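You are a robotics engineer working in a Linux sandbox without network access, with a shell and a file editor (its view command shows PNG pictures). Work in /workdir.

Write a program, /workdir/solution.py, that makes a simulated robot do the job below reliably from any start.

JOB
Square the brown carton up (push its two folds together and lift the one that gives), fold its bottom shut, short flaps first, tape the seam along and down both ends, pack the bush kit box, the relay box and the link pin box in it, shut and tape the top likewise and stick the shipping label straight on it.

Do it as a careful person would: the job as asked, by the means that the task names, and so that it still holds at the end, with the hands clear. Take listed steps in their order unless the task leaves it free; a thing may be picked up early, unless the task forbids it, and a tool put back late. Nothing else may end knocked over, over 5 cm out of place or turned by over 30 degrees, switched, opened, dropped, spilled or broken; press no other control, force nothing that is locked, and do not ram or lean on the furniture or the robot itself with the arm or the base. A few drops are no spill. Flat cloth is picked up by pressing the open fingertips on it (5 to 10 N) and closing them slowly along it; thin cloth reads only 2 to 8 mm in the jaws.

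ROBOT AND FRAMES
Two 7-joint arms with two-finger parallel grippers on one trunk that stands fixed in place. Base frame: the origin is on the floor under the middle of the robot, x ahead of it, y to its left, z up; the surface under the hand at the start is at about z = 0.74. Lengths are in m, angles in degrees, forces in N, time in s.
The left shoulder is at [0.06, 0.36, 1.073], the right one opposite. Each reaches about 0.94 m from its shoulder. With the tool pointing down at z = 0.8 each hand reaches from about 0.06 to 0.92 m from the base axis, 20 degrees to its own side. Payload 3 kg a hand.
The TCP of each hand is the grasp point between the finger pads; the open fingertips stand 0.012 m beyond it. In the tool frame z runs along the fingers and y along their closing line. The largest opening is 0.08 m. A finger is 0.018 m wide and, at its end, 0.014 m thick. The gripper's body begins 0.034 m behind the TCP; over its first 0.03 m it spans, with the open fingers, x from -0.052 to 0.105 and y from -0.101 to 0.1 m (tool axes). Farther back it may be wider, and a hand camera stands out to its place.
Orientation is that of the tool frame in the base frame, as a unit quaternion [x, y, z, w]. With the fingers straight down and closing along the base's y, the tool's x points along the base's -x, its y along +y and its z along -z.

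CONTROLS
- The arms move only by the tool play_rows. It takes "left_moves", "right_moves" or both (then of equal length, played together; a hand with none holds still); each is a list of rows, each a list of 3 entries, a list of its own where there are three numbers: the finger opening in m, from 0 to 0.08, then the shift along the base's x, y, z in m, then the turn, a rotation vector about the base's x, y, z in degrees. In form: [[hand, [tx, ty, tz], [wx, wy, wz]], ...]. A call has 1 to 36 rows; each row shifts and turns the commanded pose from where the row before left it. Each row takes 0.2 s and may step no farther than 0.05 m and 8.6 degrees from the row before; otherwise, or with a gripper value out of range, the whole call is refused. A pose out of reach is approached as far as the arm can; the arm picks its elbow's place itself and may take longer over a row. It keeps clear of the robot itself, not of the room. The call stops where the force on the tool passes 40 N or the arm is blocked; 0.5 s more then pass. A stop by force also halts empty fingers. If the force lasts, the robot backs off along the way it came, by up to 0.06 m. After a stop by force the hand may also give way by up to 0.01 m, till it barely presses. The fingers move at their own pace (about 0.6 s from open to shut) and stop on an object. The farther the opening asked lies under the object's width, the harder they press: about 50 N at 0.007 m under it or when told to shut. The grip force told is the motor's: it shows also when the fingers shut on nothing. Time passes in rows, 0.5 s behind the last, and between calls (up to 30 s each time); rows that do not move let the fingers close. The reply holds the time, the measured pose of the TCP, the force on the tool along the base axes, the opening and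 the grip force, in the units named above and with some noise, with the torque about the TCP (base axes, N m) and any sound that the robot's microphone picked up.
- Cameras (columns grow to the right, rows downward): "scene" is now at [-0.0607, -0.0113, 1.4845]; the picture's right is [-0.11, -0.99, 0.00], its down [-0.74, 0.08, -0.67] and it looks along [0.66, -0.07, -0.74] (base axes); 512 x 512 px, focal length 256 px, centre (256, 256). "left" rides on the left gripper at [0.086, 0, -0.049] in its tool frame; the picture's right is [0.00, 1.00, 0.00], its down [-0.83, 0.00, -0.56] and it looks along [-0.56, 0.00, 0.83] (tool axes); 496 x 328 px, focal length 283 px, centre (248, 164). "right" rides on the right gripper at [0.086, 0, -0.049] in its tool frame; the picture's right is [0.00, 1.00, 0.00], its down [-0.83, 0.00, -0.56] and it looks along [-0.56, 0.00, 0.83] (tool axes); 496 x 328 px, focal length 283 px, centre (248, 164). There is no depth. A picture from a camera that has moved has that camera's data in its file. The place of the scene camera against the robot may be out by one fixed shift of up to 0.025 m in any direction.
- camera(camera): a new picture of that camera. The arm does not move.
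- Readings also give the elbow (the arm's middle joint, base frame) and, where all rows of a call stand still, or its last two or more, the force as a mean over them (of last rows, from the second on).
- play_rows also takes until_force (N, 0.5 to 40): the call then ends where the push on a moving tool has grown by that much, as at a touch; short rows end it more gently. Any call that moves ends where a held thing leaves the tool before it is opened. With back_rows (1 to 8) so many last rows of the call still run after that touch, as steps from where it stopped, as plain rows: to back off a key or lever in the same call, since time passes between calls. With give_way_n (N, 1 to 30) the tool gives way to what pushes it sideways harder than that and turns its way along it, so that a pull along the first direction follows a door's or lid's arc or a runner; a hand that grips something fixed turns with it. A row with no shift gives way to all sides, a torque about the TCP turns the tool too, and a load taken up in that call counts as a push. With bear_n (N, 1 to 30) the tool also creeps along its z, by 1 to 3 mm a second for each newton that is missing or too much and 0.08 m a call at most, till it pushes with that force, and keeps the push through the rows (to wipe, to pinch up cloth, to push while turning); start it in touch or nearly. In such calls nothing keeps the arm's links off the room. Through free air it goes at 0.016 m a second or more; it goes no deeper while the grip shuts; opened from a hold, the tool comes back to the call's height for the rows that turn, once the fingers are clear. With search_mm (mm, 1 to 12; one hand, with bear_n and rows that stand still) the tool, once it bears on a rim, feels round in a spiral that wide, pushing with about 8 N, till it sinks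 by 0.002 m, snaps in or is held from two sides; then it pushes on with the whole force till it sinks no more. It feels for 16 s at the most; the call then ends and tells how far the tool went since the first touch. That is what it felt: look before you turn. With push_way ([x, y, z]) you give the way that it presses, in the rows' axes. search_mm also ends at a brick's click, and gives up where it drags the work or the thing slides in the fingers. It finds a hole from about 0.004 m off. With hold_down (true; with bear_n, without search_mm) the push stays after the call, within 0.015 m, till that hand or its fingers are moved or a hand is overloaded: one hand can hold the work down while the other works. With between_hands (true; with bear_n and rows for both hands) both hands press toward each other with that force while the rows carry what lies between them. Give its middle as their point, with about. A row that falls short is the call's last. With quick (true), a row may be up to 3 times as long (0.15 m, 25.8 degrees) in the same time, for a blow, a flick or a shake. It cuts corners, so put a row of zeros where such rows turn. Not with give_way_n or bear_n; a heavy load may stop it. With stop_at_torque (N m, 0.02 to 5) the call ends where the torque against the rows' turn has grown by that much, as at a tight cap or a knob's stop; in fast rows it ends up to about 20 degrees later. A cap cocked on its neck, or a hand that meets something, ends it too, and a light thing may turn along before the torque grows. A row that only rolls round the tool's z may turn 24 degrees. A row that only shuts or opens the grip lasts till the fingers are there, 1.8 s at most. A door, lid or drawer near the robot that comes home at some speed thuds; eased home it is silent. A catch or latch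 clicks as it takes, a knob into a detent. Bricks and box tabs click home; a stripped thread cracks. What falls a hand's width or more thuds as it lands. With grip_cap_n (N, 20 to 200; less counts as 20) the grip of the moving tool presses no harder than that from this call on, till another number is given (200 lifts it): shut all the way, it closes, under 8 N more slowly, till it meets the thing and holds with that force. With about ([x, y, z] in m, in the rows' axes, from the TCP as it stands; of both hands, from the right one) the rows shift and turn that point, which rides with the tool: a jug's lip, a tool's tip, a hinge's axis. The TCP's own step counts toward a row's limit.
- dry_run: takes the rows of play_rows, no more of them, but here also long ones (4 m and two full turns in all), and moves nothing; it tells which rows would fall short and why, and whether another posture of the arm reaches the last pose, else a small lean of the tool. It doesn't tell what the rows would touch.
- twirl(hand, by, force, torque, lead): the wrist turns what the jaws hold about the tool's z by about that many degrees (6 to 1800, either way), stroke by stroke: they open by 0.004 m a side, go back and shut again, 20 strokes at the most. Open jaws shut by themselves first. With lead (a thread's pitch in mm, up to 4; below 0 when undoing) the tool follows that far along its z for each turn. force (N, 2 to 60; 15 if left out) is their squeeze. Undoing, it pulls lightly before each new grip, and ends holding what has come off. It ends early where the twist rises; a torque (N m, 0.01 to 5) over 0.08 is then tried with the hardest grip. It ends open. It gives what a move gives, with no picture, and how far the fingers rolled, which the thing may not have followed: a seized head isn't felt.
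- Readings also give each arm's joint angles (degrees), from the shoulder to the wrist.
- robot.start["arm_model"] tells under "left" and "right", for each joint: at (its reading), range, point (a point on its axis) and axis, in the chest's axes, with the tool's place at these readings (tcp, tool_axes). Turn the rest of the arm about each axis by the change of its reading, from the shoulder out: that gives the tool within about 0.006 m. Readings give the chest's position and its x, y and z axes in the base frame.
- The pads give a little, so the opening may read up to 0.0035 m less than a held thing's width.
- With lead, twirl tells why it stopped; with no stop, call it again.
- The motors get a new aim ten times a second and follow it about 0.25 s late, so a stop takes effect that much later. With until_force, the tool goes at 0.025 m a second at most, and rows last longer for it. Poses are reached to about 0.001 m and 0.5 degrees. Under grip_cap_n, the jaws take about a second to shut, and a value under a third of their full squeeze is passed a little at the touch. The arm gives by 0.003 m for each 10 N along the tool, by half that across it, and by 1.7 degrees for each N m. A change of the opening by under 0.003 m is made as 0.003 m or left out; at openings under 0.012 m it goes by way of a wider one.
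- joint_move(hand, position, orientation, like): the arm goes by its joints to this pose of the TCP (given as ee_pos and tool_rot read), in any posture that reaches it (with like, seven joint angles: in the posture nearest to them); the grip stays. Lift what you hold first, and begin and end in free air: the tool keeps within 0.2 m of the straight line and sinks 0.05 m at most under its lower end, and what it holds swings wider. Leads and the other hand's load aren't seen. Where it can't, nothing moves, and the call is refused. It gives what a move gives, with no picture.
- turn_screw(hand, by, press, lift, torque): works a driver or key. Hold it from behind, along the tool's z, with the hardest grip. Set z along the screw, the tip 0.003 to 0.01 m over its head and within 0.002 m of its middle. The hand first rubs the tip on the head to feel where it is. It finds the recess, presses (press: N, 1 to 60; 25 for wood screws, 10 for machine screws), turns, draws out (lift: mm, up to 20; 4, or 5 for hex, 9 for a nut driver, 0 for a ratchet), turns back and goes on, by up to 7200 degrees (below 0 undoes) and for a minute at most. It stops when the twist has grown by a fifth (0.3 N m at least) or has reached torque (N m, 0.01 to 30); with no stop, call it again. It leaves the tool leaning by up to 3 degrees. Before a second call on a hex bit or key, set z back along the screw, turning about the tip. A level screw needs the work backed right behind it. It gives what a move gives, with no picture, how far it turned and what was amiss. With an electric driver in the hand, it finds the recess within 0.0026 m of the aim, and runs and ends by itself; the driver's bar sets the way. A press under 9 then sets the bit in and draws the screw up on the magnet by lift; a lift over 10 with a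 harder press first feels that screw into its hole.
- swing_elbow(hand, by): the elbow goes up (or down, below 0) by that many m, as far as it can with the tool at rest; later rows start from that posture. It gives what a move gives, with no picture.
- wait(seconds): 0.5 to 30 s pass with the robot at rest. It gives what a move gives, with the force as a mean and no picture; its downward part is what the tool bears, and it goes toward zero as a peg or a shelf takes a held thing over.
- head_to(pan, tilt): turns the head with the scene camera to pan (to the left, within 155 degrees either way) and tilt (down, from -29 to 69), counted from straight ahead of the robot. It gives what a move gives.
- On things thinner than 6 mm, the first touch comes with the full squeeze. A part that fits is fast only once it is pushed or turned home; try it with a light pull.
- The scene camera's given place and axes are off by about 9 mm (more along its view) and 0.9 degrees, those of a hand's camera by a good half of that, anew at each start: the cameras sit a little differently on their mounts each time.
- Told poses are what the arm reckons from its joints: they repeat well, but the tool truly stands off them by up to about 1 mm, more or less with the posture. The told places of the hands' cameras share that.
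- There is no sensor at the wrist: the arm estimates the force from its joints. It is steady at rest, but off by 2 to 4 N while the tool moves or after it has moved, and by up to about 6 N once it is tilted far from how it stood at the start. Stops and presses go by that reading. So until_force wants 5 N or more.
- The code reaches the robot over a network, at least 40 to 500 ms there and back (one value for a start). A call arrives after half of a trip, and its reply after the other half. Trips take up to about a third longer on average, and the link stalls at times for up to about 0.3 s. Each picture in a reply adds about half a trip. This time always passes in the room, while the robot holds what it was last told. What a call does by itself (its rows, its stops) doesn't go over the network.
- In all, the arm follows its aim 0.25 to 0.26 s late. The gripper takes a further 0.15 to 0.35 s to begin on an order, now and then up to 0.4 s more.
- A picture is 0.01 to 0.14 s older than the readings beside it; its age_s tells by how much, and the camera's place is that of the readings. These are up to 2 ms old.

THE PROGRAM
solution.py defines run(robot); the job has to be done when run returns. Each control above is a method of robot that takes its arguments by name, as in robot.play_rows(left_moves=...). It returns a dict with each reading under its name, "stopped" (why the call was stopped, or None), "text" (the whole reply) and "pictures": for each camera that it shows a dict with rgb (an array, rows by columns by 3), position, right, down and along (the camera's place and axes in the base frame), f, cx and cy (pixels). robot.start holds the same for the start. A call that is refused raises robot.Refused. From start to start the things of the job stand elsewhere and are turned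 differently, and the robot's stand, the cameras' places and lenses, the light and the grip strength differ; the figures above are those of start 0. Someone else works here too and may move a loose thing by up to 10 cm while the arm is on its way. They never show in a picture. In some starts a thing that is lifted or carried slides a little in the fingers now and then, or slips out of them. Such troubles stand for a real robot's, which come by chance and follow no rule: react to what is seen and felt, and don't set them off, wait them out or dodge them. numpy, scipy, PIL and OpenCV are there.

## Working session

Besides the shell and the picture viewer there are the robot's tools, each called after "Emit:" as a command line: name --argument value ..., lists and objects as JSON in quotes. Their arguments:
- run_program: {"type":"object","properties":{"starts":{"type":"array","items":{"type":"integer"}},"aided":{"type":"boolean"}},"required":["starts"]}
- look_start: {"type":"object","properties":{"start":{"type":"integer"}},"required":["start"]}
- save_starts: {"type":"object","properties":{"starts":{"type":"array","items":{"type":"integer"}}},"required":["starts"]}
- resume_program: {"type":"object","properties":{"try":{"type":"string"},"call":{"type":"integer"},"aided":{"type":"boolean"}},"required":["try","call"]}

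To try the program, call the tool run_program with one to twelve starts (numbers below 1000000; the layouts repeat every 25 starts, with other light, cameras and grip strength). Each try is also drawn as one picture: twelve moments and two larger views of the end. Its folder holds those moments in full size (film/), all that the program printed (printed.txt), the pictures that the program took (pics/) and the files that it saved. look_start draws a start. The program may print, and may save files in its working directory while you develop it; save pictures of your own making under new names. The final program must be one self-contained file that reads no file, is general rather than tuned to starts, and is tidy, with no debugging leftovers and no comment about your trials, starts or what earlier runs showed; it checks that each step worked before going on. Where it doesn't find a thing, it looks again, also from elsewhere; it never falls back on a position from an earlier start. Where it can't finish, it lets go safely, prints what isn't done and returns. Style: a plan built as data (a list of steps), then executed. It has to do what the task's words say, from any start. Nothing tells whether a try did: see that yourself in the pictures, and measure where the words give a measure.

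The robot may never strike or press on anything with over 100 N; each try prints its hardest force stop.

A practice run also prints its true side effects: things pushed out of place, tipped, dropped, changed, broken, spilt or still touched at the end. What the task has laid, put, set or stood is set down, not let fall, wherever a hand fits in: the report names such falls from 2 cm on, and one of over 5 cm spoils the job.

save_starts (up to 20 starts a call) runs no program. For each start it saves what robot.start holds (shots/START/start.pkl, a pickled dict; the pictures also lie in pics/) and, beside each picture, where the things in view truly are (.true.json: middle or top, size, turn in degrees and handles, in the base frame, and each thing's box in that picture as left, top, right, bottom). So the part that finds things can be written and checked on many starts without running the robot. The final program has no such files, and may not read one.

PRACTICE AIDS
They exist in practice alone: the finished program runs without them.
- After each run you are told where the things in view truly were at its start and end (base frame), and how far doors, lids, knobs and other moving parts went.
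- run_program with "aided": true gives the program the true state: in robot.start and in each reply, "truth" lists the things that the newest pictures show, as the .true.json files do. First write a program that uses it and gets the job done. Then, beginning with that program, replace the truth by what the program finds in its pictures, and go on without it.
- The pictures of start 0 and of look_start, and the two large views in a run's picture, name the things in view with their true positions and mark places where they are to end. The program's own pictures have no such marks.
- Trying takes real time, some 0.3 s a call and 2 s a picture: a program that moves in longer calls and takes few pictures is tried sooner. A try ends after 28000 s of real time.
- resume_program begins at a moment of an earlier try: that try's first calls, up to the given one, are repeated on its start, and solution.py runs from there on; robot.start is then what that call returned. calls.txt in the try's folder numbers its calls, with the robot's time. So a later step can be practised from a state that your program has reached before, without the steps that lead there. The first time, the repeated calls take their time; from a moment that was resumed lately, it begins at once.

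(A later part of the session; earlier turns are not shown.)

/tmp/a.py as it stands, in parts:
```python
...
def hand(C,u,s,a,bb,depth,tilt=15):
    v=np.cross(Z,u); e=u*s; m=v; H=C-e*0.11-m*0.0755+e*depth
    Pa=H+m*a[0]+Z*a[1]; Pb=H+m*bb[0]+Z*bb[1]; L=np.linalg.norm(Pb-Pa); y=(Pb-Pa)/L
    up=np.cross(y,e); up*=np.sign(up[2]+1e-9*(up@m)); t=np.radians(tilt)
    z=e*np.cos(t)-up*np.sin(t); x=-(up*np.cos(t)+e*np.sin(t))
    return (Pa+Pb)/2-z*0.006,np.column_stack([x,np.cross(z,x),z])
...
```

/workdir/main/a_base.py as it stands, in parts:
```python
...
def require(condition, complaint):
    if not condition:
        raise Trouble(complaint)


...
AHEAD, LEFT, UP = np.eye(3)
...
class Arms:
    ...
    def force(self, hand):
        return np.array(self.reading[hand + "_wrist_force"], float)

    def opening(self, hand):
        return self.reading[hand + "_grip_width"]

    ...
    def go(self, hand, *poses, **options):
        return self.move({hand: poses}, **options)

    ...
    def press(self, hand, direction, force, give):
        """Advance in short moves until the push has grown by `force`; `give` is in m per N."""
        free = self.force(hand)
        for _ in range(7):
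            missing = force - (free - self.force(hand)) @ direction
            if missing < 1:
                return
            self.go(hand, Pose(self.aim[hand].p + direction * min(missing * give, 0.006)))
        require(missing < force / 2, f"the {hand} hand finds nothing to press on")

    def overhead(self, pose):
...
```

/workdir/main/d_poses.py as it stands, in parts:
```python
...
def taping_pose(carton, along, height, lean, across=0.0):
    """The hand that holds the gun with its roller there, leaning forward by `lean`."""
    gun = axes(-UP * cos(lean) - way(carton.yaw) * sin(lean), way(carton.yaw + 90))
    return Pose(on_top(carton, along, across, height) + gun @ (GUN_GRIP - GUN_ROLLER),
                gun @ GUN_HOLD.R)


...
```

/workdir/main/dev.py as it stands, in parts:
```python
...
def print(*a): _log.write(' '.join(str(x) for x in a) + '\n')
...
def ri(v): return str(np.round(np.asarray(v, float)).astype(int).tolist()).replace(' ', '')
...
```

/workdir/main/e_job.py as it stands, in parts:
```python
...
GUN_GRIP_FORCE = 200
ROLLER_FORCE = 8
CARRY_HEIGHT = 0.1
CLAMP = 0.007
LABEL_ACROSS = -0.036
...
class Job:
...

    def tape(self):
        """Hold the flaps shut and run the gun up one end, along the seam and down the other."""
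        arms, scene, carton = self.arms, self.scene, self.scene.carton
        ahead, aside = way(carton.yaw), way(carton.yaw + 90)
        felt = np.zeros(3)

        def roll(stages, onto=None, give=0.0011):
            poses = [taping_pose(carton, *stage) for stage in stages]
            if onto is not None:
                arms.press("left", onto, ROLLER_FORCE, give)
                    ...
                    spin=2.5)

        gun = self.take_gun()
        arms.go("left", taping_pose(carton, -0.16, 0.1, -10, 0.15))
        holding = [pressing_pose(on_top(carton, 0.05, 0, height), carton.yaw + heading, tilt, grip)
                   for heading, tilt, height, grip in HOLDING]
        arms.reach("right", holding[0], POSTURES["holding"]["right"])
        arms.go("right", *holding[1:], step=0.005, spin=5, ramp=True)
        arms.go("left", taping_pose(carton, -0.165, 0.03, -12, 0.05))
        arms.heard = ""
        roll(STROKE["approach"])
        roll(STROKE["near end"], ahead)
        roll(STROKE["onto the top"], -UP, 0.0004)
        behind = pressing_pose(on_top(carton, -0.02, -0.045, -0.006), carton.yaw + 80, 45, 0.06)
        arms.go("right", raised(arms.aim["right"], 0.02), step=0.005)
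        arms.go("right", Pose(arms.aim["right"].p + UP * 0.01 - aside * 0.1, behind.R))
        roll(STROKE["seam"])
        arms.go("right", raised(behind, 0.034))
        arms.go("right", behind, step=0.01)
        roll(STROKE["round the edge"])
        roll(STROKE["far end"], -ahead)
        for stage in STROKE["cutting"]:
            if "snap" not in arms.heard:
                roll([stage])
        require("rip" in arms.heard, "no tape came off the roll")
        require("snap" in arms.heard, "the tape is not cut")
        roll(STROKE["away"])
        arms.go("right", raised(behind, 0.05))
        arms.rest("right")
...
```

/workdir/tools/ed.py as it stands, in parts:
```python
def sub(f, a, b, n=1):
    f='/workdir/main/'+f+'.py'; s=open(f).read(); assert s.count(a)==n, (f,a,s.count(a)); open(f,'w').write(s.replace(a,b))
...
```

```bash
cd /workdir && cat main/b_vision.py
```

```text
# ---------------------------------------------------------------------------------------------
# The things of the job, as convex parts whose outline can be matched with a picture
# ---------------------------------------------------------------------------------------------

# Shares of red, green and blue, with the light balanced so that the table is grey.
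GREY = np.full(3, 1 / 3)
COLOURS = {"grey": GREY, "brown": vec(0.41, 0.335, 0.255), "orange": vec(0.5, 0.32, 0.18),
           "red": vec(0.58, 0.22, 0.2), "yellow": vec(0.47, 0.39, 0.14),
           "green": vec(0.26, 0.42, 0.32), "blue": vec(0.23, 0.3, 0.47)}

CARD = 0.0035
HALF_LENGTH, HALF_WIDTH = 0.11375, 0.0785
FLAP = 0.075
FEEDER_HEIGHT = 0.075
HALF_LABEL = (0.057, 0.038)

# The ways in which each box can lie, upright first: its length, its width and its height.
BOXES = {"relay box": [(0.044, 0.05, 0.036), (0.044, 0.036, 0.05), (0.036, 0.05, 0.044)],
         "bush kit box": [(0.09, 0.052, 0.036), (0.09, 0.036, 0.052)],
         "link pin box": [(0.085, 0.036, 0.03), (0.085, 0.03, 0.036)]}

# Where a rigid thing is: the middle of its foot, its heading, how far its nose dips and, for a
# box, its size as it lies.
Place = namedtuple("Place", "x y yaw z dip size", defaults=(TABLE, 0.0, None))

# The squared-up carton: its middle, the heading of its seam, the height of the long flaps'
# hinges, its shear, and how far each upper flap is folded in from upright.
Carton = namedtuple("Carton", "x y yaw z skew left right short", defaults=(0.0, 0.0, 0.0, 0.0))

# parts(place) lists convex parts; the thing looks the same after a turn by `period`. A camera
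# aims `height` over its foot from `distance`. Its blocks are (x, y, half x, half y, height).
Thing = namedtuple("Thing", "colour parts period foot height distance blocks")


def middle(place, height=0.0):
    return vec(place.x, place.y, place.z + height)


def orientation(place):
    return turn(UP, place.yaw) @ turn(LEFT, place.dip)


def centre_of(box):
    return middle(box) + orientation(box)[:, 2] * box.size[2] / 2


def relative(pose, place):
    """A hand's pose in the frame of a thing."""
    return Pose((pose.p - middle(place)) @ orientation(place), orientation(place).T @ pose.R)


def absolute(hold, place):
    """The hand's pose that brings a thing, held like this, to a place."""
    return Pose(middle(place) + orientation(place) @ hold.p, orientation(place) @ hold.R)


def rigid(*parts):
    return lambda place: [middle(place) + part @ orientation(place).T for part in parts]


def flat_panels():
    """The upper faces of the flat carton's four walls and of their flaps."""
    panels = []
    for first, last, reach in (((-0.185, 0.0033), (0.035, 0.0033), 0.1268),
                               ((0.035, 0.0033), (0.185, 0.0085), 0.1252),
                               ((-0.035, 0.0098), (0.185, 0.0098), 0.1268),
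                               ((-0.185, 0.0046), (-0.035, 0.0098), 0.1252)):
        for more, half in ((0.0015, 0.0505), (-0.0025, reach)):
            panels.append(np.array([(x + end * more, y, z) for y in (-half, half)
                                    for end, (x, z) in ((-1, first), (1, last))]))
    return panels


def box_parts(place):
    length, width, height = place.size
    corners = block((-length / 2, length / 2), (-width / 2, width / 2), (0.002, height - 0.0013))
    return rigid(corners)(place)


def carton_parts(carton):
    along = way(carton.yaw)
    across = way(carton.yaw + 90 - carton.skew)
    hinges = [middle(carton) + along * HALF_LENGTH * a + across * HALF_WIDTH * b
              for a in (-1, 1) for b in (-1, 1)]
    parts = [np.array(hinges + [corner - UP * (carton.z - TABLE) for corner in hinges])]
    for outward, reach, span, drop, angle in (
            (across, HALF_WIDTH, along * (HALF_LENGTH - CARD), 0.0, carton.left),
            (-across, HALF_WIDTH, along * (HALF_LENGTH - CARD), 0.0, carton.right),
            (along, HALF_LENGTH, across * (HALF_WIDTH - CARD), CARD, carton.short),
            (-along, HALF_LENGTH, across * (HALF_WIDTH - CARD), CARD, carton.short)):
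        hinge = middle(carton, -drop) + outward * (reach - CARD / 2)
        length = (UP * cos(angle) - outward * sin(angle)) * FLAP
        face = (UP * sin(angle) + outward * cos(angle)) * CARD / 2
        parts.append(hinge + block((-1, 1), (0, 1), (-1, 1)) @ np.array([span, length, face]))
    return parts


GUN_HANDLE = block((-0.1503, -0.0229), (-0.027, -0.006), (0.015, 0.0416))
GUN_HUB = np.array([vec(0.0363, 0.0099, 0.0533) + way(k) * 0.036 for k in range(0, 360, 15)])
GUN_GRIP = vec(-0.06, -0.0165, 0.032)
GUN_ROLLER = vec(0.141, -0.048, 0.029)

THINGS = {
    "flat carton": Thing("brown", rigid(*flat_panels()), 180, TABLE, 0.01, 0.5,
                         [(0, 0, 0.188, 0.127, 0.013)]),
    "carton": Thing("brown", carton_parts, 180, None, -0.04, 0.46, []),
    "tape gun": Thing("red", rigid(GUN_HANDLE, GUN_HUB), 360, TABLE, 0.045, 0.32,
                      [(-0.087, -0.0165, 0.066, 0.012, 0.044), (0.036, 0.008, 0.055, 0.055, 0.058),
                       (0.11, -0.035, 0.044, 0.028, 0.058)]),
    "label": Thing("white", rigid(block((-0.057, 0.057), (-0.038, 0.038), (0,))), 180,
                   TABLE + FEEDER_HEIGHT, 0.0, 0.24,
                   [(0.027, 0, 0.06, 0.059, FEEDER_HEIGHT), (0, 0, *HALF_LABEL, FEEDER_HEIGHT)]),
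    "relay box": Thing("yellow", box_parts, 180, TABLE, 0.02, 0.24, []),
    "bush kit box": Thing("blue", box_parts, 180, TABLE, 0.02, 0.24, []),
    "link pin box": Thing("green", box_parts, 180, TABLE, 0.02, 0.24, []),
}


# ---------------------------------------------------------------------------------------------
# Vision
# ---------------------------------------------------------------------------------------------

class Camera:
    """What is learnt about one camera: how it really sits, and how it sees the table's grey."""

    def __init__(self, name):
        self.name = name
        self.mount = np.zeros(6)
        self.doubt = np.repeat((0.018, 0.014) if name == "scene" else (0.005, 0.008), 3)
        self.table = None


class View:
    """One picture, with the geometry that ties it to the base frame."""

    def __init__(self, camera, picture, opening=None):
        self.camera = camera
        self.position = np.array(picture["position"], float)
        self.axes = np.column_stack([picture[key] for key in ("right", "down", "along")])
        self.focal = picture["f"]
        self.centre = vec(picture["cx"], picture["cy"]) - 0.5
        rgb = cv2.GaussianBlur(np.asarray(picture["rgb"], np.float32), (0, 0), 0.7)
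        self.size = rgb.shape[:2]
        self.free = np.ones(self.size, bool) if opening is None else ~self.fingers(opening)
        if camera.table is None:
            camera.table = self.table_colour(rgb)
        self.rgb = rgb / camera.table
        self.chroma = (self.rgb + 0.04) / (self.rgb.sum(2, keepdims=True) + 0.12)

    def fingers(self, opening):
        """The pixels that the camera's own hand may cover."""
        lean = turn(LEFT, -CAMERA_LEAN) @ axes(LEFT, UP)
        covered = np.zeros(self.size, np.uint8)
        for side in (-1, 1):
            finger = np.vstack([
                block((-0.014, 0.014), (opening / 2 - 0.005, opening / 2 + 0.02), (0.017,)),
                block((-0.017, 0.017), (opening / 2 - 0.005, opening / 2 + 0.04), (-0.034,))])
            local = (finger * vec(1, side, 1) - CAMERA_AT) @ lean
            pixels = self.centre + self.focal * local[:, :2] / local[:, 2:]
            cv2.fillConvexPoly(covered, cv2.convexHull(pixels.round().astype(np.int32)), 1)
        return cv2.dilate(covered, np.ones((15, 15), np.uint8)) > 0

    def table_colour(self, rgb):
        spots = block(np.arange(0.6, 0.93, 0.01), np.arange(-0.5, 0.5, 0.01), (TABLE,))
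        samples = self.sample(rgb, spots)[self.shows(self.project(spots))]
        total = samples.sum(1)
        plain = samples[(np.ptp(samples, axis=1) < 0.11 * total) & (total > 150) & (total < 560)]
        require(len(plain) > 50, f"the {self.camera.name} camera does not show the table")
        return np.median(plain, axis=0)

    def project(self, points, mount=None):
        mount = self.camera.mount if mount is None else mount
        local = (points - self.position) @ self.axes - mount[:3]
        local = local + np.cross(local, mount[3:])
        return self.centre + self.focal * local[:, :2] / np.maximum(local[:, 2:], 0.02)

    def ground(self, pixel, height):
        """The point at this height that a pixel shows."""
        mount = self.camera.mount
        local = np.r_[(pixel - self.centre) / self.focal, 1]
        ray = self.axes @ (local - np.cross(local, mount[3:]))
        origin = self.position + self.axes @ mount[:3]
        return origin + ray * (height - origin[2]) / min(ray[2], -0.05)

    def shows(self, pixels, border=3):
        """Which pixels lie in the picture and clear of the fingers."""
        columns, rows = pixels.round().astype(int).T
        inside = ((columns >= border) & (columns < self.size[1] - border)
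                  & (rows >= border) & (rows < self.size[0] - border))
        return inside & self.free[rows * inside, columns * inside]

    def sample(self, image, points):
        columns, rows = self.project(points).round().astype(int).T
        return image[np.clip(rows, 0, self.size[0] - 1), np.clip(columns, 0, self.size[1] - 1)]

    def mask(self, *colours):
        """The pixels that are closer to one of these colours than to any other."""
        if colours == ("white",):
            return (self.rgb.min(2) > 1.35) & self.free
        distances = [np.linalg.norm(self.chroma - value, axis=2) for value in COLOURS.values()]
        wanted = [list(COLOURS).index(colour) for colour in colours]
        return np.isin(np.argmin(distances, axis=0), wanted) & self.free

    def likeness(self, colour):
        """A picture that is about 1 on this colour and 0 round it, and the same times brightness."""
        if colour == "white":
            return np.float32(np.dstack([self.rgb[..., 2] / 1.6] * 2))
        if colour == "red":
            hue = np.clip((self.chroma[..., 0] - self.chroma[..., 1]) / 0.33, 0, 1.2)
        else:
            line = COLOURS[colour] - GREY
            along = (self.chroma - GREY) @ line / (line @ line)
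            aside = np.linalg.norm(self.chroma - GREY - along[..., None] * line, axis=2)
            penalty = np.maximum(aside / np.linalg.norm(line) - 0.45, 0)
            hue = np.clip(np.clip(along, 0, 1.2) - 2 * penalty, 0, None)
        return np.float32(np.dstack([hue, hue * self.rgb.mean(2)]))

    def cover(self, parts):
        """The pixels that the parts would cover."""
        covered = np.zeros(self.size, np.uint8)
        for part in parts:
            corners = np.clip(self.project(part) * 16, -1e5, 1e5).round().astype(np.int32)
            cv2.fillConvexPoly(covered, cv2.convexHull(corners), 1, shift=4)
        return covered > 0

    def outline(self, parts):
        """Visible points of the parts' joint outline: weights on their corners, and normals."""
        pixels = self.project(np.vstack(parts))
        weights, normals, first = [], [], 0
        for part in parts:
            own = pixels[first:first + len(part)]
            hull = first + cv2.convexHull(np.float32(own), returnPoints=False)[:, 0]
            for a, b in zip(hull, np.roll(hull, -1)):
                edge = pixels[b] - pixels[a]
                length = np.linalg.norm(edge)
                count = int(min(length / 3 + 0.5, 120))
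                for share in (np.arange(count) + 0.5) / max(count, 1):
                    weights.append(np.zeros(len(pixels)))
                    weights[-1][[a, b]] = 1 - share, share
                    normals.append(vec(edge[1], -edge[0]) / length)
            first += len(part)
        weights, normals = np.reshape(weights, (-1, len(pixels))), np.reshape(normals, (-1, 2))
        points = weights @ pixels
        keep = self.shows(points, 5)
        columns, rows = ((points + 2.5 * normals) * keep[:, None]).round().astype(int).T
        keep &= ~self.cover(parts)[rows, columns]
        return weights[keep], normals[keep]


def edge_offsets(likeness, points, normals, reach):
    """How far out along each normal the colour ends, and whether it clearly does."""
    steps = np.arange(-reach - 2, reach + 2.01, 0.5)
    lines = points[:, None] + normals[:, None] * steps[:, None]
    beside = normals[:, None, ::-1] * (1, -1)
    samples = sum(cv2.remap(likeness, np.float32(lines + beside * shift), None, cv2.INTER_LINEAR,
                            borderMode=cv2.BORDER_REPLICATE) for shift in (-1, 0, 1)) / 3
    hue, amount = samples[..., 0], samples[..., 1]
    drop = hue[:, :-8] - hue[:, 8:]
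    slope = np.maximum(amount[:, 3:-5] - amount[:, 5:-3], 0)
    steps = steps[4:-4]
    best = np.argmax(drop * np.exp(-0.5 * (steps / reach) ** 2), axis=1)
    near = slope ** 2 * (abs(steps - steps[best, None]) <= 2)
    return near @ steps / (near.sum(1) + 1e-9), drop[np.arange(len(best)), best] > 0.25


def fit(views, thing, guess, doubt, calibrate=False, reaches=(18, 12, 8, 5, 4, 3, 3)):
    """Move the thing's model until its outline lies on the colour edges in all the views.

    `doubt` gives the spread of each free entry of the guess. With `calibrate` the cameras'
    mounts are fitted too. Gives the result and the share of the outline that was matched.
    """
    cameras = list(dict.fromkeys(view.camera for view in views)) if calibrate else []
    spread = np.concatenate([list(doubt.values())] + [camera.doubt for camera in cameras])
    prior = np.concatenate([[getattr(guess, key) for key in doubt], np.zeros(6 * len(cameras))])
    values = np.concatenate([prior[:len(doubt)]] + [camera.mount for camera in cameras])
    likenesses = [view.likeness(thing.colour) for view in views]

    def unpack(values):
        mounts = dict(zip(cameras, values[len(doubt):].reshape(-1, 6)))
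        return guess._replace(**dict(zip(doubt, values))), mounts

    def corners(values):
        place, mounts = unpack(values)
        points = np.vstack(thing.parts(place))
        return [view.project(points, mounts.get(view.camera)) for view in views]

    share = 0.0
    for reach in reaches:
        parts, now = thing.parts(unpack(values)[0]), corners(values)
        nudged = [corners(values + 0.01 * nudge) for nudge in np.diag(spread)]
        slopes, misses, total = [], [], 0
        for index, view in enumerate(views):
            weights, normals = view.outline(parts)
            if len(weights):
                offsets, clear = edge_offsets(likenesses[index], weights @ now[index], normals,
                                              reach)
                moves = [(weights @ (moved[index] - now[index]) * normals).sum(1) * 100
                         for moved in nudged]
                slopes.append(np.transpose(moves)[clear])
                misses.append(offsets[clear])
                total += len(weights)
        if total < 20:
            return guess, 0.0
        slopes, misses, change = np.vstack(slopes), np.concatenate(misses), np.zeros(len(values))
        for scale in (reach, reach / 2, reach / 4):
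            trust = 0.2 / (1 + ((misses - slopes @ change) / scale) ** 2)
            change = np.linalg.solve(slopes.T * trust @ slopes + np.eye(len(values)),
                                     slopes.T * trust @ misses + (prior - values) / spread)
        values = values + change * spread
        share = np.sum(abs(misses - slopes @ change) < 1.5) / total
        for camera, mount in unpack(values)[1].items():
            camera.mount = mount
    return unpack(values)[0], share


def centroid(mask):
    moments = cv2.moments(np.uint8(mask), True)
    return vec(moments["m10"], moments["m01"]) / max(moments["m00"], 1)


def blobs(mask, join):
    """The patches of a mask, largest first; pieces less than `join` pixels apart count as one."""
    mask = np.uint8(cv2.blur(np.float32(mask), (3, 3)) > 0.4)
    size = 2 * int(join / 2) + 1
    labels = cv2.connectedComponents(cv2.dilate(mask, np.ones((size, size), np.uint8)))[1] * mask
    areas = np.bincount(labels.ravel())[1:]
    return [labels == index + 1 for index in np.argsort(-areas)[:20] if areas[index] >= 15]


def filled(blob):
    """A patch with its print and other gaps filled in."""
    hull = cv2.convexHull(cv2.findNonZero(np.uint8(blob)))
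    return cv2.fillConvexPoly(np.zeros(blob.shape, np.uint8), hull, 1) > 0


def sketch(view, name, guess, allowed):
    """Roughly where the thing is, from the patch of its colour that its shape covers best.

    Only places that `allowed(x, y)` accepts count. Gives None where no patch fits.
    """
    thing = THINGS[name]
    height = guess.z + thing.height
    scale = view.focal / np.linalg.norm(view.ground(view.centre, height) - view.position)
    colours = ("brown", "orange") if name == "carton" else (thing.colour,)
    best, best_overlap = None, 0.5
    for blob in blobs(view.mask(*colours), scale * (0.06 if name == "tape gun" else 0.008)):
        blob = blob if name == "tape gun" else filled(blob) & view.free
        spot = view.ground(centroid(blob), height)
        if not allowed(*spot[:2]):
            continue
        place = guess._replace(x=spot[0], y=spot[1])
        for yaw in np.arange(0, thing.period, 10.0):
            place = place._replace(yaw=yaw)
            for _ in range(2):
                cover = view.cover(thing.parts(place)) & view.free
                shift = (spot - view.ground(centroid(cover), height)) * cover.any()
                place = place._replace(x=place.x + shift[0], y=place.y + shift[1])
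            cover = view.cover(thing.parts(place)) & view.free
            overlap = np.sum(cover & blob) / np.sum(cover | blob)
            if overlap > best_overlap:
                best, best_overlap = place, overlap
            if overlap < 0.15 and thing.period == 180:
                break
    return best


def table_edges(view):
    """The table's near edge (x) and its left and right edges (y), from the head camera."""
    xs, ys = np.arange(0.4, 1.1, 0.005), np.arange(-0.9, 0.9, 0.005)
    spots = block(xs, ys, (TABLE,))
    shade = view.sample(view.rgb.mean(2), spots).reshape(len(ys), len(xs))
    tint = view.sample(np.linalg.norm(view.chroma - GREY, axis=2), spots).reshape(shade.shape)
    step = np.median((shade[:, 4:] - shade[:, :-4])[abs(ys) < 0.5], axis=0)
    near = xs[2 + np.argmax(step * (xs[2:-2] < 0.66))]
    unlike = np.maximum(abs(np.log(shade + 0.01)) / 0.35, tint / 0.03) > 1
    off_table = unlike[:, (xs > near + 0.02) & (xs < near + 0.5)].mean(1)
    edges = []
    for side in (1, -1):
        outward, flags = ys[::side] * side, off_table[::side]
        jump = [flags[i:i + 8].mean() - flags[i - 12:i].mean() if 0.45 < y < 0.85 else -1
                for i, y in enumerate(outward)]
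        edges.append(side * outward[np.argmax(jump)])
    return near, edges[0], edges[1]


def board_foot(view):
    """Where the leaflet's board meets the table: how far ahead, and from which y to which."""
    xs, ys = np.arange(0.82, 1.25, 0.005), np.arange(-0.5, 0.55, 0.005)
    white = view.sample(view.rgb.min(2), block(xs, ys, (TABLE,))).reshape(len(ys), len(xs)) > 1.4
    patches = [patch for patch in blobs(white, 3) if patch.any(1).sum() > 45]
    if not patches:
        return xs[-1], ys[0], ys[-1]
    first = np.argmax(patches[0].sum(0) > 2)
    span = ys[patches[0][:, first:first + 36].any(1)]
    return xs[first], span.min(), span.max()
```

```bash
cd /workdir && cat main/c_scene.py; cat main/dev.py; cat tools/B
```

```text
# ---------------------------------------------------------------------------------------------
# Finding things
# ---------------------------------------------------------------------------------------------

CARTON_DOUBT = dict(x=0.03, y=0.03, yaw=15, skew=6, left=20, right=20, short=20)


def vantage(target, side, distance, slant=32):
    """The hand pose whose camera sees the target from that side, `slant` off the vertical."""
    R = tool(side + 180, slant - 32)
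    eye = target + distance * (way(side) * sin(slant) + UP * cos(slant))
    return Pose(eye - R @ CAMERA_AT, R, WIDE_OPEN)


def blocks_of(name, place):
    blocks = THINGS[name].blocks
    if name in BOXES:
        blocks = [(0, 0, place.size[0] / 2, place.size[1] / 2, place.size[2])]
    elif name == "carton":
        spread = FLAP * sin(max(-place.left, -place.right, 0))
        upright = FLAP * cos(np.clip(min(place.left, place.right, place.short), 0, 85))
        blocks = [(0, 0, HALF_LENGTH, HALF_WIDTH + spread, place.z + upright - TABLE)]
    return [Obstacle(*(middle(place) + way(place.yaw) * x + way(place.yaw + 90) * y)[:2],
                     place.yaw, half_x, half_y, TABLE + height)
            for x, y, half_x, half_y, height in blocks]


def rim_of(name, place):
    """Points round the foot of a thing."""
    ring = np.array([(a, b, 0) for a, b, _ in block(*[np.linspace(-1, 1, 9)] * 2, (0,))
                     if max(abs(a), abs(b)) == 1])
    return np.vstack([vec(item.x, item.y, TABLE)
                      + ring * (item.half_x, item.half_y, 0) @ turn(UP, item.yaw).T
                      for item in blocks_of(name, place)])


class Scene:
    """Looks for the things on the table and keeps track of where they are."""

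    def __init__(self, arms):
        self.arms = arms
        self.cameras = {name: Camera(name) for name in ("scene",) + HANDS}
        self.places = {}
        self.carton = None
        self.views = []
        self.near, self.left, self.right = 0.5, 0.5, -0.5
        self.board = (1.1, -0.3, 0.3)

    def snap(self, name):
        picture = self.arms.call("camera", camera=name)["pictures"][name]
        opening = self.arms.opening(name) if name in HANDS else None
        return View(self.cameras[name], picture, opening)

    def overview(self):
        self.arms.rest(*HANDS)
        return self.snap("scene")

    def view_of(self, hand, target, side, distance, slant=32):
        """A picture of the target, from as near to the given place as the hand can safely get."""
        obstacles = self.obstacles()
        for farther in (0, 0.06, 0.12, 0.2):
            for heading, more in ((side, 0), (side, 12), (side, 24), (180, 0), (180, 24)):
                pose = vantage(target, heading, distance + farther, slant + more)
                if clearance([pose], obstacles) > 0.012 and self.arms.can_reach(hand, pose):
                    self.arms.reach(hand, pose)
                    return self.snap(hand)
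        raise Trouble(f"the {hand} hand finds no place to look from")

    def on_table(self, x, y, margin=0.0):
        return self.near + margin < x < 1.1 and self.right + margin < y < self.left - margin

    def obstacles(self, *ignored):
        """The leaflet's board, the room to both sides of the table, and the things on it."""
        foot, low, high = self.board
        found = [Obstacle(foot + 0.1 + 0.4 * height, (low + high) / 2, 0, 0.1, (high - low) / 2,
                          TABLE + height + 0.04) for height in np.arange(0, 0.26, 0.04)]
        found += [Obstacle(0.7, y, 0, 1, 0.1, 2) for y in (self.left + 0.28, self.right - 0.28)]
        for name, place in self.places.items():
            if name not in ignored:
                found += blocks_of(name, place)
        return found + (blocks_of("carton", self.carton) if self.carton else [])

    def spot(self, name, view, around=None, size=None):
        """Where the thing seems to be in one picture, or None."""
        def allowed(x, y):
            close = around is None or np.hypot(x - around.x, y - around.y) < 0.16
            return close and self.on_table(x, y, -0.03)

        size = size or BOXES.get(name, [None])[0]
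        guess = self.carton if name == "carton" else Place(0, 0, 0, THINGS[name].foot, 0, size)
        place = sketch(view, name, guess, allowed)
        usual = {"flat carton": -90, "carton": guess.yaw}.get(name, 0)
        return place and place._replace(yaw=wrap(place.yaw, THINGS[name].period, usual))

    def search(self, name):
        """Find a thing roughly: with the head camera, or else from over parts of the table."""
        place = self.spot(name, self.overview())
        for hand in HANDS:
            for y in (0.1, 0.35, 0.55):
                if place is None:
                    target = vec(0.76, y * SIDE[hand], TABLE)
                    place = self.spot(name, self.view_of(hand, target, 180, 0.48))
            self.arms.rest(hand)
        require(place is not None, f"the {name} is not to be seen")
        return place

    def locate(self, name):
        """Where the thing was last seen; it is searched for if it has been lost."""
        if name not in self.places:
            self.places[name] = self.search(name)
        return self.places[name]

    def measure(self, name, view, around):
        """The thing's place in one close picture, whichever way it lies, or None."""
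        best, best_share = None, 0.5
        for size in BOXES.get(name, [None]):
            guess = best_share < 0.9 and self.spot(name, view, around, size)
            if guess:
                place, share = fit([view], THINGS[name], guess, dict(x=0.02, y=0.02, yaw=15))
                if share > best_share:
                    best, best_share = place, share + 0.1
        return best

    def inspect(self, name, hand, side=180):
        """Measure a thing from close by; look elsewhere if it is no longer where it was."""
        thing = THINGS[name]
        for _ in range(4):
            known = self.places.pop(name, None) or self.search(name)
            away = middle(known) - middle(self.carton or known)
            if name in BOXES and 0 < np.hypot(*away[:2]) < 0.3:
                side = np.degrees(np.arctan2(away[1], away[0]))
            view = self.view_of(hand, middle(known, thing.height), side, thing.distance)
            place = self.measure(name, view, known)
            if place:
                self.places[name] = place
                if np.hypot(place.x - known.x, place.y - known.y) < 0.04:
                    return place
        raise Trouble(f"the {name} cannot be made out")

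    def in_fingers(self, name, hand, hold, size):
        """Where a held box seems to be, counted from where it would be with this hold on it."""
        view, now = self.snap(hand), self.arms.measured(hand)
        back = hold.R @ now.R.T
        view.position, view.axes = hold.p + back @ (view.position - now.p), back @ view.axes
        place, share = fit([view], THINGS[name], Place(0, 0, 0, 0, 0, size),
                           dict(x=0.01, y=0.002, z=0.005, dip=6), reaches=(40, 25, 15, 8, 5, 4, 3))
        require(share > 0.3, f"the {name} does not sit in the fingers as it should")
        return place

    def in_carton(self, name, hand):
        """Whether a box is to be seen in the open carton, from either of two sides."""
        carton = self.carton
        floor = block((-0.11, 0.11), (-0.075, 0.075), (-0.09, -0.03)) @ turn(UP, carton.yaw).T
        for side in (180, 90 * SIDE[hand]):
            view = self.view_of(hand, middle(carton, -0.06), side, 0.36, 22)
            seen = view.mask(THINGS[name].colour) & view.cover([middle(carton) + floor])
            print('   inside', seen.sum())
            if seen.sum() > 200:
                return True
        return False

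    def tape_shows(self, view, points):
        """Whether tape lies on the carton at these points, with bare card to both sides."""
        warmth = view.chroma[..., 0] - view.chroma[..., 2]
        aside = way(self.carton.yaw + 90) * 0.042
        on, left, right = (view.sample(warmth, points + aside * side) for side in (0, 1, -1))
        return np.median(on - (left + right) / 2) > 0.025

    def inspect_tape(self):
        """Check that the tape runs along the seam and down both ends."""
        carton = self.carton
        for hand, end in (("left", 1), ("right", -1)):
            self.arms.rest(other(hand))
            edge = middle(carton) + way(carton.yaw) * HALF_LENGTH * end
            side = carton.yaw + (40 if hand == "left" else -160)
            view = self.view_of(hand, edge - UP * 0.02, side, 0.27, 50)
            for first, last in ((edge - UP * 0.03, edge - UP * 0.045), (edge, middle(carton))):
                require(self.tape_shows(view, np.linspace(first, last, 30)), "some tape is missing")

    def inspect_carton(self, **expected):
        """Measure the squared-up carton and its flaps, from both sides."""
        thing = THINGS["carton"]
        self.carton = self.carton._replace(**expected)
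        for attempt in range(3):
            guess = self.search("carton") if attempt else self.carton
            self.arms.rise(*HANDS)
            self.views = [self.view_of(hand, middle(guess, thing.height), 125 * SIDE[hand],
                                       thing.distance, 36) for hand in HANDS]
            carton, share = fit(self.views, thing, guess, CARTON_DOUBT)
            if share > 0.45:
                self.carton = carton
                return carton
        raise Trouble("the carton cannot be made out")

    def calibrate(self):
        """Learn how the three cameras sit, from the flat carton's outline in several pictures."""
        name, doubt = "flat carton", dict(x=0.05, y=0.05, yaw=15)
        flat = self.search(name)
        views = [self.snap("scene")]
        views += [self.view_of(hand, middle(flat), 90 * SIDE[hand], 0.52) for hand in HANDS]
        flat, share = fit(views, THINGS[name], self.spot(name, views[1]) or flat, doubt, True)
        require(share > 0.6, "the flat carton's outline is unclear")
        for hand in reversed(HANDS):
            self.arms.rest(other(hand))
            corner = middle(flat) - way(flat.yaw) * 0.15 * SIDE[hand] - way(flat.yaw + 90) * 0.09
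            views += [self.view_of(hand, corner, side * SIDE[hand], 0.24) for side in (180, 20)]
        flat, share = fit(views, THINGS[name], flat, doubt, True)
        require(share > 0.75, "the flat carton's outline is unclear")
        self.places[name] = flat

    def survey(self):
        """Find the table's edges, the leaflet's board and all the things of the job."""
        self.arms.call("head_to", pan=0, tilt=42)
        self.calibrate()
        view = self.overview()
        self.near, self.left, self.right = table_edges(view)
        self.board = board_foot(view)
        for name in (*BOXES, "tape gun", "label"):
            place = self.spot(name, view) or self.search(name)
            doubt = dict(x=0.005, y=0.005, yaw=8)
            self.places[name] = fit([view], THINGS[name], place, doubt, reaches=(3, 2))[0]
        self.inspect("label", "right")
        self.arms.rest("right")


# ======================= development harness (not part of the final program) ==================
import os, pickle, time, base64, traceback, zlib
_log = open('log.txt', 'w', buffering=1)
def print(*a): _log.write(' '.join(str(x) for x in a) + '\n')
def r3(v, k=3): return str(np.round(np.asarray(v, float), k).tolist()).replace(' ', '')
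def ri(v): return str(np.round(np.asarray(v, float)).astype(int).tolist()).replace(' ', '')
SHOTS = []
class Spy:
    def __init__(s, robot, n=0):
        s.robot = robot; s.start = robot.start; s.Refused = robot.Refused; s.n = n; s.truth = {}; s.last = dict(robot.start); s.verbose = s.trace = False
    def __getattr__(s, name):
        if name.startswith('__'): raise AttributeError(name)
        def call(**kw):
            try: rep = getattr(s.robot, name)(**kw)
            except s.Refused as e:
                print('   REFUSED', name, str(e)[:80]); raise
            finally: s.n += 1
            s.last.update(rep)
            if name == 'camera':
                t = rep.get('truth') or []; t = t['things'] if isinstance(t, dict) else t
                s.truth.update({x['name']: x for x in t}); c = kw['camera']; p = dict(rep['pictures'][c])
                p['rgb'] = cv2.imencode('.png', p['rgb'])[1]
                SHOTS.append(dict(n=s.n, camera=c, picture=p, opening=rep.get(c + '_grip_width'), truth={x['name']: x for x in t}, step=STEP[0], hand=[s.last.get(c + k) for k in ('_ee_pos', '_tool_rot')]))
            snd = [l[7:].strip() for l in rep['text'].split('\n') if l.startswith('heard')]
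            if snd and (s.verbose or any(w.strip() != 'rip' for x in snd for w in x.split(','))): print('   #%d heard' % s.n, *snd)
            if rep['stopped'] and 'as was asked' not in rep['stopped']: print('   #%d STOP' % s.n, rep['stopped'][:90], ri(s.last['left_wrist_force']), ri(s.last['right_wrist_force']))
            for k in rep:
                if 'out of reach' in k: print('   #%d FAR' % s.n, k[:5], str(rep[k])[:60], ri(s.last[k.split()[0] + '_joint angles']))
            if s.verbose and name != 'camera': print('   #%d' % s.n, name[:4], *['%s %s F%s g%.3f q%s' % (h[0], r3(s.last[h + '_ee_pos']), ri(s.last[h + '_wrist_force']), s.last[h + '_grip_width'], ri(s.last[h + '_joint angles'])) for h in HANDS if h + '_moves' in kw or kw.get('hand') == h])
            return rep
        return call
STEP = ['']; SPY = [None]
def true_place(name):
    T = SPY[0].truth
    if name == 'flat carton':
        t = T.get('brown carton inside')
        if t: u, a = way(t['yaw']), way(t['yaw'] + 90); p = vec(*t['top']) + 0.075 * u + 0.045 * a; return p[0], p[1], t['yaw']
    t = T.get({'tape gun': 'red tape gun', 'label': 'shipping label'}.get(name, name))
    if t and 'centre' in t: return t['centre'][0], t['centre'][1], t['yaw'] + 90 * (name in ('label', 'relay box'))
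def true_carton():
    T = SPY[0].truth; o = []
    t = T.get('brown carton inside')
    if t: o.append('%s %d' % (r3(t['top']), t['yaw']))
    for k in ('bottom', 'top'):
        o.append(k[0] + ':' + ','.join('%d' % T[n]['now'] if n in T else '-' for n in ('brown carton %s %s flap' % (w, k) for w in ('front', 'back', 'left', 'right'))))
    if 'brown carton left wall' in T: o.append('w%d' % T['brown carton left wall']['now'])
    return ' '.join(o)
_fit = fit
def fit(views, thing, guess, doubt, *a, **kw):
    place, share = _fit(views, thing, guess, doubt, *a, **kw)
    name = next((n for n, t in THINGS.items() if t is thing), '?'); t = true_place(name) if SPY[0] else None
    if guess[:4] == (0, 0, 0, 0): print('   held', name, r3(vec(place.x, place.y, place.z) * 1e3, 1), r3([place.yaw, place.dip], 1), 'q%.2f' % share)
    elif name == 'carton': print('   fit carton', r3(place[:2], 4), '%.1f z%.3f' % place[2:4], ri(place[4:]), 'q%.2f' % share, '| true', true_carton())
    else: print('   fit', name, r3(place[:2]), '%.1f' % place.yaw, 'q%.2f' % share, 'err %.1f %.1f %.1f' % ((place.x - t[0]) * 1e3, (place.y - t[1]) * 1e3, wrap(place.yaw - t[2], thing.period)) if t else '')
    return place, share
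_move = Arms.move
def traced_move(self, paths, *a, **kw):
    if not SPY[0] or not SPY[0].trace or 'go' in vars(self) or STEP[0].startswith('tape') or 'until_force' in kw or 'bear_n' in kw: return _move(self, paths, *a, **kw)
    for goals in zip(*paths.values()):
        _move(self, {h: [g] for h, g in zip(paths, goals)}, *a, **kw)
        if kw.get('step', 1) <= 0.02:
            self.robot.camera(camera='scene'); print('   #%d' % SPY[0].n, *['%s%s' % (h[0], ri(self.force(h))) for h in paths], true_carton())
    return False
Arms.move = traced_move
_press = Arms.press
def press(self, hand, direction, force, give):
    free, p0, out, go = self.force(hand), self.aim[hand].p, [], self.go
    def spy(*a, **k):
        go(*a, **k); out.append('%.0f:%.1f' % ((self.aim[hand].p - p0) @ direction * 1e3, (free - self.force(hand)) @ direction))
        if SPY[0].trace: self.robot.camera(camera='scene'); print('      ', out[-1], 'r', ri(self.force('right')), true_carton())
    self.go = spy; tr = SPY[0].trace
    try: return _press(self, hand, direction, force, give)
    finally: del self.go; print('   press', *out, 'r', ri(self.force('right')))
Arms.press = press
def save_shots(): pickle.dump(SHOTS, open('shots.pkl', 'wb'))

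def pack_state(job):
    sc = job.scene
    return dict(aim={h: tuple(p) for h, p in job.arms.aim.items()}, job={k: v for k, v in vars(job).items() if k not in ('arms', 'scene', 'put_back', 'taken_at')},
                scene={k: v for k, v in vars(sc).items() if k not in ('arms', 'cameras', 'views', 'places', 'carton')}, places={k: tuple(v) for k, v in sc.places.items()},
                carton=sc.carton and tuple(sc.carton), cams={k: (c.mount, c.table) for k, c in sc.cameras.items()})
def unpack_state(job, st):
    sc = job.scene; job.arms.aim = {h: Pose(*p) for h, p in st['aim'].items()}; vars(job).update(st['job']); vars(sc).update(st['scene'])
    sc.places = {k: Place(*v[:5], v[5] if len(v) > 5 else BOXES.get(k, [None])[0]) for k, v in st['places'].items()}; sc.carton = st['carton'] and Carton(*st['carton'])
    for k, (m, t) in st['cams'].items(): sc.cameras[k].mount, sc.cameras[k].table = m, t
def run(robot):
    st = pickle.loads(base64.b64decode(STATE)) if STATE else None
    SPY[0] = robot = Spy(robot, st['n'] if st else 0); job = Job(robot); t0 = time.time(); first = [st['step'] if st else 0]; fails = [0]
    if st: unpack_state(job, st)
    def wrapped(i, step):
        def action(job, *a):
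            if i < first[0] or i in SKIP: return
            first[0] = 0
            name = 'state%d.pkl' % i
            while os.path.exists(name): name = name[:-4] + 'r.pkl'
            pickle.dump({**pack_state(job), 'n': robot.n, 'step': i}, open(name, 'wb')); STEP[0] = step.goal; robot.verbose = i in VERBOSE; robot.trace = i in TRACE
            if i > LAST: raise SystemExit
            print('[%d] %s #%d t%.0f real %.0f' % (i, step.goal, robot.n, robot.last['clock'], time.time() - t0))
            try: step.action(job, *a)
            except Trouble as e:
                print('   TROUBLE #%d' % robot.n, e, '@', ','.join('%s:%d' % (f.name, f.lineno) for f in traceback.extract_tb(e.__traceback__)[1:3])); fails[0] += 1
                if fails[0] >= TRIES: raise SystemExit
                raise
            if i == 0: print('   site', r3(job.site[:2]), 'table', r3([job.scene.near, job.scene.left, job.scene.right]), r3(job.scene.board))
        return step._replace(action=action)
    try: print('GAVE UP' if execute(job, [wrapped(i, s) for i, s in enumerate(PLAN)]) else 'DONE')
    except SystemExit: pass
    except Exception: print(traceback.format_exc()[-700:])
    print('end #%d t%.0f real %.0f' % (robot.n, robot.last['clock'], time.time() - t0)); save_shots()
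#!/usr/bin/env python
"""B [last=N] [v=1,2] [tries=N] [from=RUN:STEP] [skip=..] [extra=file]: builds the development solution.py"""
import sys,base64,pickle,ast,glob
o=dict(a.split('=') for a in sys.argv[1:]); st=None
if 'from' in o:
    r,k=o['from'].split(':'); d=glob.glob(f'/workdir/runs/{r}*')[0]; raw=open(f'{d}/state{k}.pkl','rb').read(); st=base64.b64encode(raw)
    print('resume',d.split('/')[-1],'call',pickle.loads(raw)['n'],'| calls.txt:',open(d+'/calls.txt').read().strip().split('\n')[-1][:60])
src=''.join(open(f'/workdir/main/{f}.py').read() for f in('a_base','b_vision','c_scene','d_poses','e_job','dev'))
src+=f"\nSTATE={st!r}\nLAST={o.get('last',99)}\nVERBOSE=[{o.get('v','')}]\nTRACE=[{o.get('t','')}]\nSKIP=[{o.get('skip','')}]\nTRIES={o.get('tries',4)}\n"+(open(o['extra']).read() if 'extra' in o else '')
ast.parse(src); open('/workdir/solution.py','w').write(src)
```

```bash
cd /workdir && cat tools/ed.py tools/L && cat runs/080*/log.txt | cut -c1-170 | tail -30; ls runs | tail -5; cat tools/dry.py | head -60
```

```text
def sub(f, a, b, n=1):
    f='/workdir/main/'+f+'.py'; s=open(f).read(); assert s.count(a)==n, (f,a,s.count(a)); open(f,'w').write(s.replace(a,b))
def between(f, a, b, new):
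    f='/workdir/main/'+f+'.py'; s=open(f).read(); i=s.index(a); j=s.index(b,i) if b else len(s); open(f,'w').write(s[:i]+new+s[j:])
#!/bin/bash
d=$(ls -d /workdir/runs/*/ | tail -1); echo $d; cut -c1-${W:-230} $d/log.txt | tail -${1:-60}
   #226 r[4,-10,3] [0.661,0.046,0.915] -154 b:83,41,89,89 t:0,1,0,0 w87
   #228 r[1,-7,5] [0.662,0.043,0.911] -154 b:79,65,89,89 t:4,1,0,0 w87
   #230 r[-2,0,5] [0.663,0.041,0.911] -154 b:79,87,89,89 t:3,3,0,0 w87
   #232 l[1,0,-2] r[-2,0,1] [0.658,0.046,0.911] -154 b:46,43,87,87 t:1,0,0,0 w88
   fit carton [0.6579,0.0439] 26.7 z0.917 [3,52,47,84] q0.75 | true [0.658,0.046,0.911] -154 b:46,43,87,87 t:1,0,0,0 w88
[9] tape the bottom #239 t460 real 42
   fit tape gun [0.782,0.401] -5.8 q1.00 err -1.5 0.1 0.2
       6:-0.7 r [-2,-1,12] [0.658,0.046,0.911] -154 b:90,90,90,90 t:1,0,0,0 w88
       12:2.0 r [-2,-1,13] [0.658,0.046,0.911] -154 b:90,90,90,90 t:1,0,0,0 w88
       18:5.0 r [0,1,12] [0.658,0.046,0.911] -154 b:90,90,90,90 t:1,0,0,0 w88
       21:6.3 r [1,2,12] [0.658,0.046,0.911] -154 b:90,90,90,90 t:1,0,0,0 w88
       23:6.6 r [1,2,12] [0.658,0.046,0.911] -154 b:90,90,90,90 t:1,0,0,0 w88
       25:5.9 r [1,2,12] [0.658,0.046,0.911] -154 b:90,90,90,90 t:1,0,0,0 w88
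       27:6.6 r [1,2,12] [0.656,0.047,0.911] -155 b:90,90,90,90 t:1,0,0,0 w88
   press 6:-0.7 12:2.0 18:5.0 21:6.3 23:6.6 25:5.9 27:6.6 r [1,2,12]
       3:-0.7 r [2,3,12] [0.656,0.047,0.911] -155 b:90,90,90,90 t:1,0,0,0 w88
       7:2.3 r [1,3,12] [0.656,0.047,0.911] -155 b:90,90,90,90 t:1,0,0,0 w88
       9:7.5 r [2,3,12] [0.656,0.047,0.911] -155 b:90,90,90,90 t:1,0,0,0 w88
   press 3:-0.7 7:2.3 9:7.5 r [2,3,12]
       6:-0.1 r [-1,0,16] [0.656,0.047,0.911] -155 b:90,90,90,90 t:1,0,0,0 w88
       12:-0.5 r [-1,0,17] [0.656,0.047,0.911] -155 b:90,90,90,90 t:1,0,0,0 w88
       18:2.4 r [0,0,17] [0.656,0.047,0.911] -155 b:90,90,90,90 t:1,0,0,0 w88
       24:5.7 r [-1,0,17] [0.655,0.047,0.911] -154 b:90,90,90,90 t:1,0,0,0 w88
       27:5.6 r [-1,0,17] [0.654,0.047,0.911] -154 b:90,90,90,90 t:1,0,0,0 w88
       29:4.9 r [0,0,17] [0.651,0.046,0.911] -153 b:90,90,90,90 t:1,0,0,0 w88
       33:6.1 r [-1,0,15] [0.649,0.046,0.911] -153 b:90,90,90,90 t:1,0,0,0 w88
   press 6:-0.1 12:-0.5 18:2.4 24:5.7 27:5.6 29:4.9 33:6.1 r [-1,0,15]
   #301 heard snap
   fit carton [0.6506,0.0462] 27.8 z0.917 [1,115,88,88] q0.65 | true [0.649,0.045,0.911] -153 b:90,90,90,90 t:1,0,0,0 w91
end #327 t624 real 281
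076_start4
077_start4
078_start4
079_start4
080_start4
"""Runs the plan on the kinematic mock with vision stubbed out: catches coding errors and reach problems."""
exec(open('/workdir/tools/plan_lib.py').read())
from mockbot import Mock
s=int(sys.argv[1]); j=make(s); sc=j.scene; m=Mock(s,verbose=False); j.arms=sc.arms=Arms(m)
def require(c,t):
    if not c and 'grip' not in t and 'slipped' not in t: print('   (',t,')')
sc.snap=lambda n:None
def inspect(name,hand,side=180):
    sc.view_of(hand,middle(sc.places[name],THINGS[name].height),side,THINGS[name].distance); return sc.places[name]
sc.inspect=inspect; sc.in_fingers=lambda n,h,p,z:Place(0,0,0,0,0,z); sc.tape_shows=lambda *a:True; sc.in_carton=lambda n,h:sc.view_of(h,middle(sc.carton,-.06),180,.36,22) or True
def fit(v,t,g,d,*a,**k): return g,1.0
for i,st in enumerate(PLAN[1:],1):
    print(i,st.goal,m.n,'t%d'%m.t); st.action(j,*st.arguments)
print(m.n,m.t)
```

```bash
cd /workdir && python - <<'E'
exec(open('tools/ed.py').read())
sub('e_job','''        arms.go("left", taping_pose(carton, -0.165, 0.03, -12, 0.05))
''','''        self.hold_down()
        arms.go("left", taping_pose(carton, -0.165, 0.03, -12, 0.05))
''')
sub('e_job','''        arms.go("right", behind, step=0.01)
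''','''        arms.go("right", behind, step=0.01)
        self.hold_down()
''')
sub('e_job','''    def tape(self):
''','''    def hold_down(self):
        self.arms.press("right", -UP, HOLDING_FORCE - self.arms.force("right")[2], 0.0004)

    def tape(self):
''')
sub('e_job','ROLLER_FORCE = 8\n','ROLLER_FORCE = 8\nHOLDING_FORCE = 24\n')
sub('a_base','''        require(missing < force / 2, f"the {hand} hand finds nothing to press on")
''','')
sub('dev',"out.append('%.0f:%.1f' % ((self.aim[hand].p - p0) @ direction * 1e3, (free - self.force(hand)) @ direction))","out.append('%.0f:%.1f/%.1f' % ((self.aim[hand].p - p0) @ direction * 1e3, (free - self.force(hand)) @ direction, self.opening(hand) * 1e3))")
sub('dev',"print('   press', *out, 'r', ri(self.force('right')))","print('   press', hand[0], *out, 'r', ri(self.force('right')), 'G%.0f' % self.reading['left_grasp_force'])")
E
tools/B from=078:8 last=9 t=9 tries=1
```

```text
resume 078_start4 call 210 | calls.txt: 242 489.3 s camera
```

Emit:
resume_program --try "078_start4" --call 210 --aided true

```text
start 4: the program ran to its end; ended at 467 s after 23 calls; force stops 0; side effects: none; picture: runs/081_start4/film.png
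truly, at the start (base frame, m): brown carton middle [0.74, 0.127, 0.742], turned -90.0 degrees; bush kit box middle [0.668, -0.238, 0.758], turned -120.0 degrees; brown carton inside top [0.695, 0.127, 0.818], turned -90.0 degrees; relay box middle [0.574, 0.24, 0.758], turned 89.0 degrees; link pin box middle [0.898, 0.127, 0.755], turned 98.0 degrees; shipping label middle [0.8, -0.292, 0.815], turned -70.0 degrees; brown carton right bottom flap middle [0.656, -0.058, 0.744], turned to -0.0 degrees (shut 90.0, open 0.0); label feeder middle [0.824, -0.284, 0.777], turned -70.0 degrees; brown carton back bottom flap middle [0.652, -0.023, 0.751], turned to 0.0 degrees (shut 90.0, open 0.0); brown carton right wall middle [0.741, -0.058, 0.744], turned to 2.0 degrees (shut 90.0, open 0.0); brown carton back wall middle [0.741, -0.022, 0.751], turned to 178.0 degrees (shut 90.0, open 0.0); brown carton left bottom flap middle [0.655, 0.162, 0.748], turned to 0.0 degrees (shut 90.0, open 0.0); brown carton right top flap middle [0.826, -0.057, 0.744], turned to -0.0 degrees (shut 90.0, open 0.0); brown carton front bottom flap middle [0.651, 0.127, 0.742], turned to 0.0 degrees (shut 90.0, open 0.0); brown carton back top flap middle [0.829, -0.022, 0.751], turned to 0.0 degrees (shut 90.0, open 0.0); brown carton left wall middle [0.739, 0.163, 0.748], turned to 2.0 degrees (shut 90.0, open 0.0)
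truly, at the end (base frame, m): brown carton middle [0.623, 0.116, 0.866], turned -155.0 degrees; bush kit box middle [0.662, -0.509, 0.758], turned -90.0 degrees; relay box middle [0.66, 0.583, 0.758], turned 0.0 degrees; link pin box middle [0.745, 0.629, 0.755], turned 89.0 degrees; shipping label middle [0.8, -0.292, 0.815], turned -70.0 degrees; red tape gun middle [0.705, 0.362, 0.769], turned -2.0 degrees; brown carton front bottom flap middle [0.634, 0.092, 0.945], turned to 43.4 degrees (shut 90.0, open 0.0); brown carton left wall middle [0.757, 0.095, 0.866], turned to 89.9 degrees (shut 90.0, open 0.0); brown carton left bottom flap middle [0.723, 0.078, 0.916], turned to 86.3 degrees (shut 90.0, open 0.0); brown carton front top flap middle [0.623, 0.115, 0.778], turned to 1.3 degrees (shut 90.0, open 0.0); brown carton left top flap middle [0.757, 0.095, 0.782], turned to 0.0 degrees (shut 90.0, open 0.0); brown carton back bottom flap middle [0.678, 0.001, 0.945], turned to 43.0 degrees (shut 90.0, open 0.0); brown carton right bottom flap middle [0.589, 0.015, 0.916], turned to 86.3 degrees (shut 90.0, open 0.0); brown carton back wall middle [0.689, -0.023, 0.866], turned to 90.1 degrees (shut 90.0, open 0.0); brown carton right wall middle [0.555, -0.001, 0.866], turned to 89.9 degrees (shut 90.0, open 0.0)
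truly, parts that move: brown carton right bottom flap turns from 90 (shut) to 0 (open) degrees: -0 at the start, -0 to 89.6 on the way, 86.3 at the end; brown carton back bottom flap turns from 90 (shut) to 0 (open) degrees: 0 at the start, -0.2 to 87.6 on the way, 43 at the end; brown carton right wall turns from 90 (shut) to 0 (open) degrees: 2 at the start, 2 to 89.9 on the way, 89.9 at the end; brown carton back wall turns from 90 (shut) to 0 (open) degrees: 178 at the start, 90.1 to 178 on the way, 90.1 at the end; brown carton left bottom flap turns from 90 (shut) to 0 (open) degrees: 0 at the start, 0 to 89.4 on the way, 86.3 at the end; brown carton right top flap turns from 90 (shut) to 0 (open) degrees: -0 at the start, -0.1 to -0 on the way, -0.1 at the end; brown carton front bottom flap turns from 90 (shut) to 0 (open) degrees: 0 at the start, 0 to 79.6 on the way, 43.4 at the end; brown carton back top flap turns from 90 (shut) to 0 (open) degrees: 0 at the start, 0 to 2.9 on the way, 0.8 at the end
```

```bash
cd /workdir && W=170 tools/L 60
```

```text
/workdir/runs/081_start4/
[8] fold the long bottom flaps #210 t421 real 0
   fit carton [0.6569,0.0453] 26.2 z0.917 [2,54,45,83] q0.76 | true [0.656,0.047,0.911] -155 b:43,43,86,86 t:1,0,0,0 w89
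[9] tape the bottom #224 t450 real 28
   fit tape gun [0.782,0.401] -5.8 q0.99 err -1.3 0.3 0.2
   #233 STOP stopped in row 5 (left hand): the held thing left the tool; the commanded pose is now the  [1,0,0] [-1,0,1]
   TROUBLE #233 stopped in row 5 (left hand): the held thing left the tool; the commanded pose is now the measured one @ tape:1518,take_gun:1498
end #233 t466 real 42
```

```bash
cd /workdir && tools/B from=078:8 last=9 t=9 tries=3
```

```text
resume 078_start4 call 210 | calls.txt: 242 489.3 s camera
```

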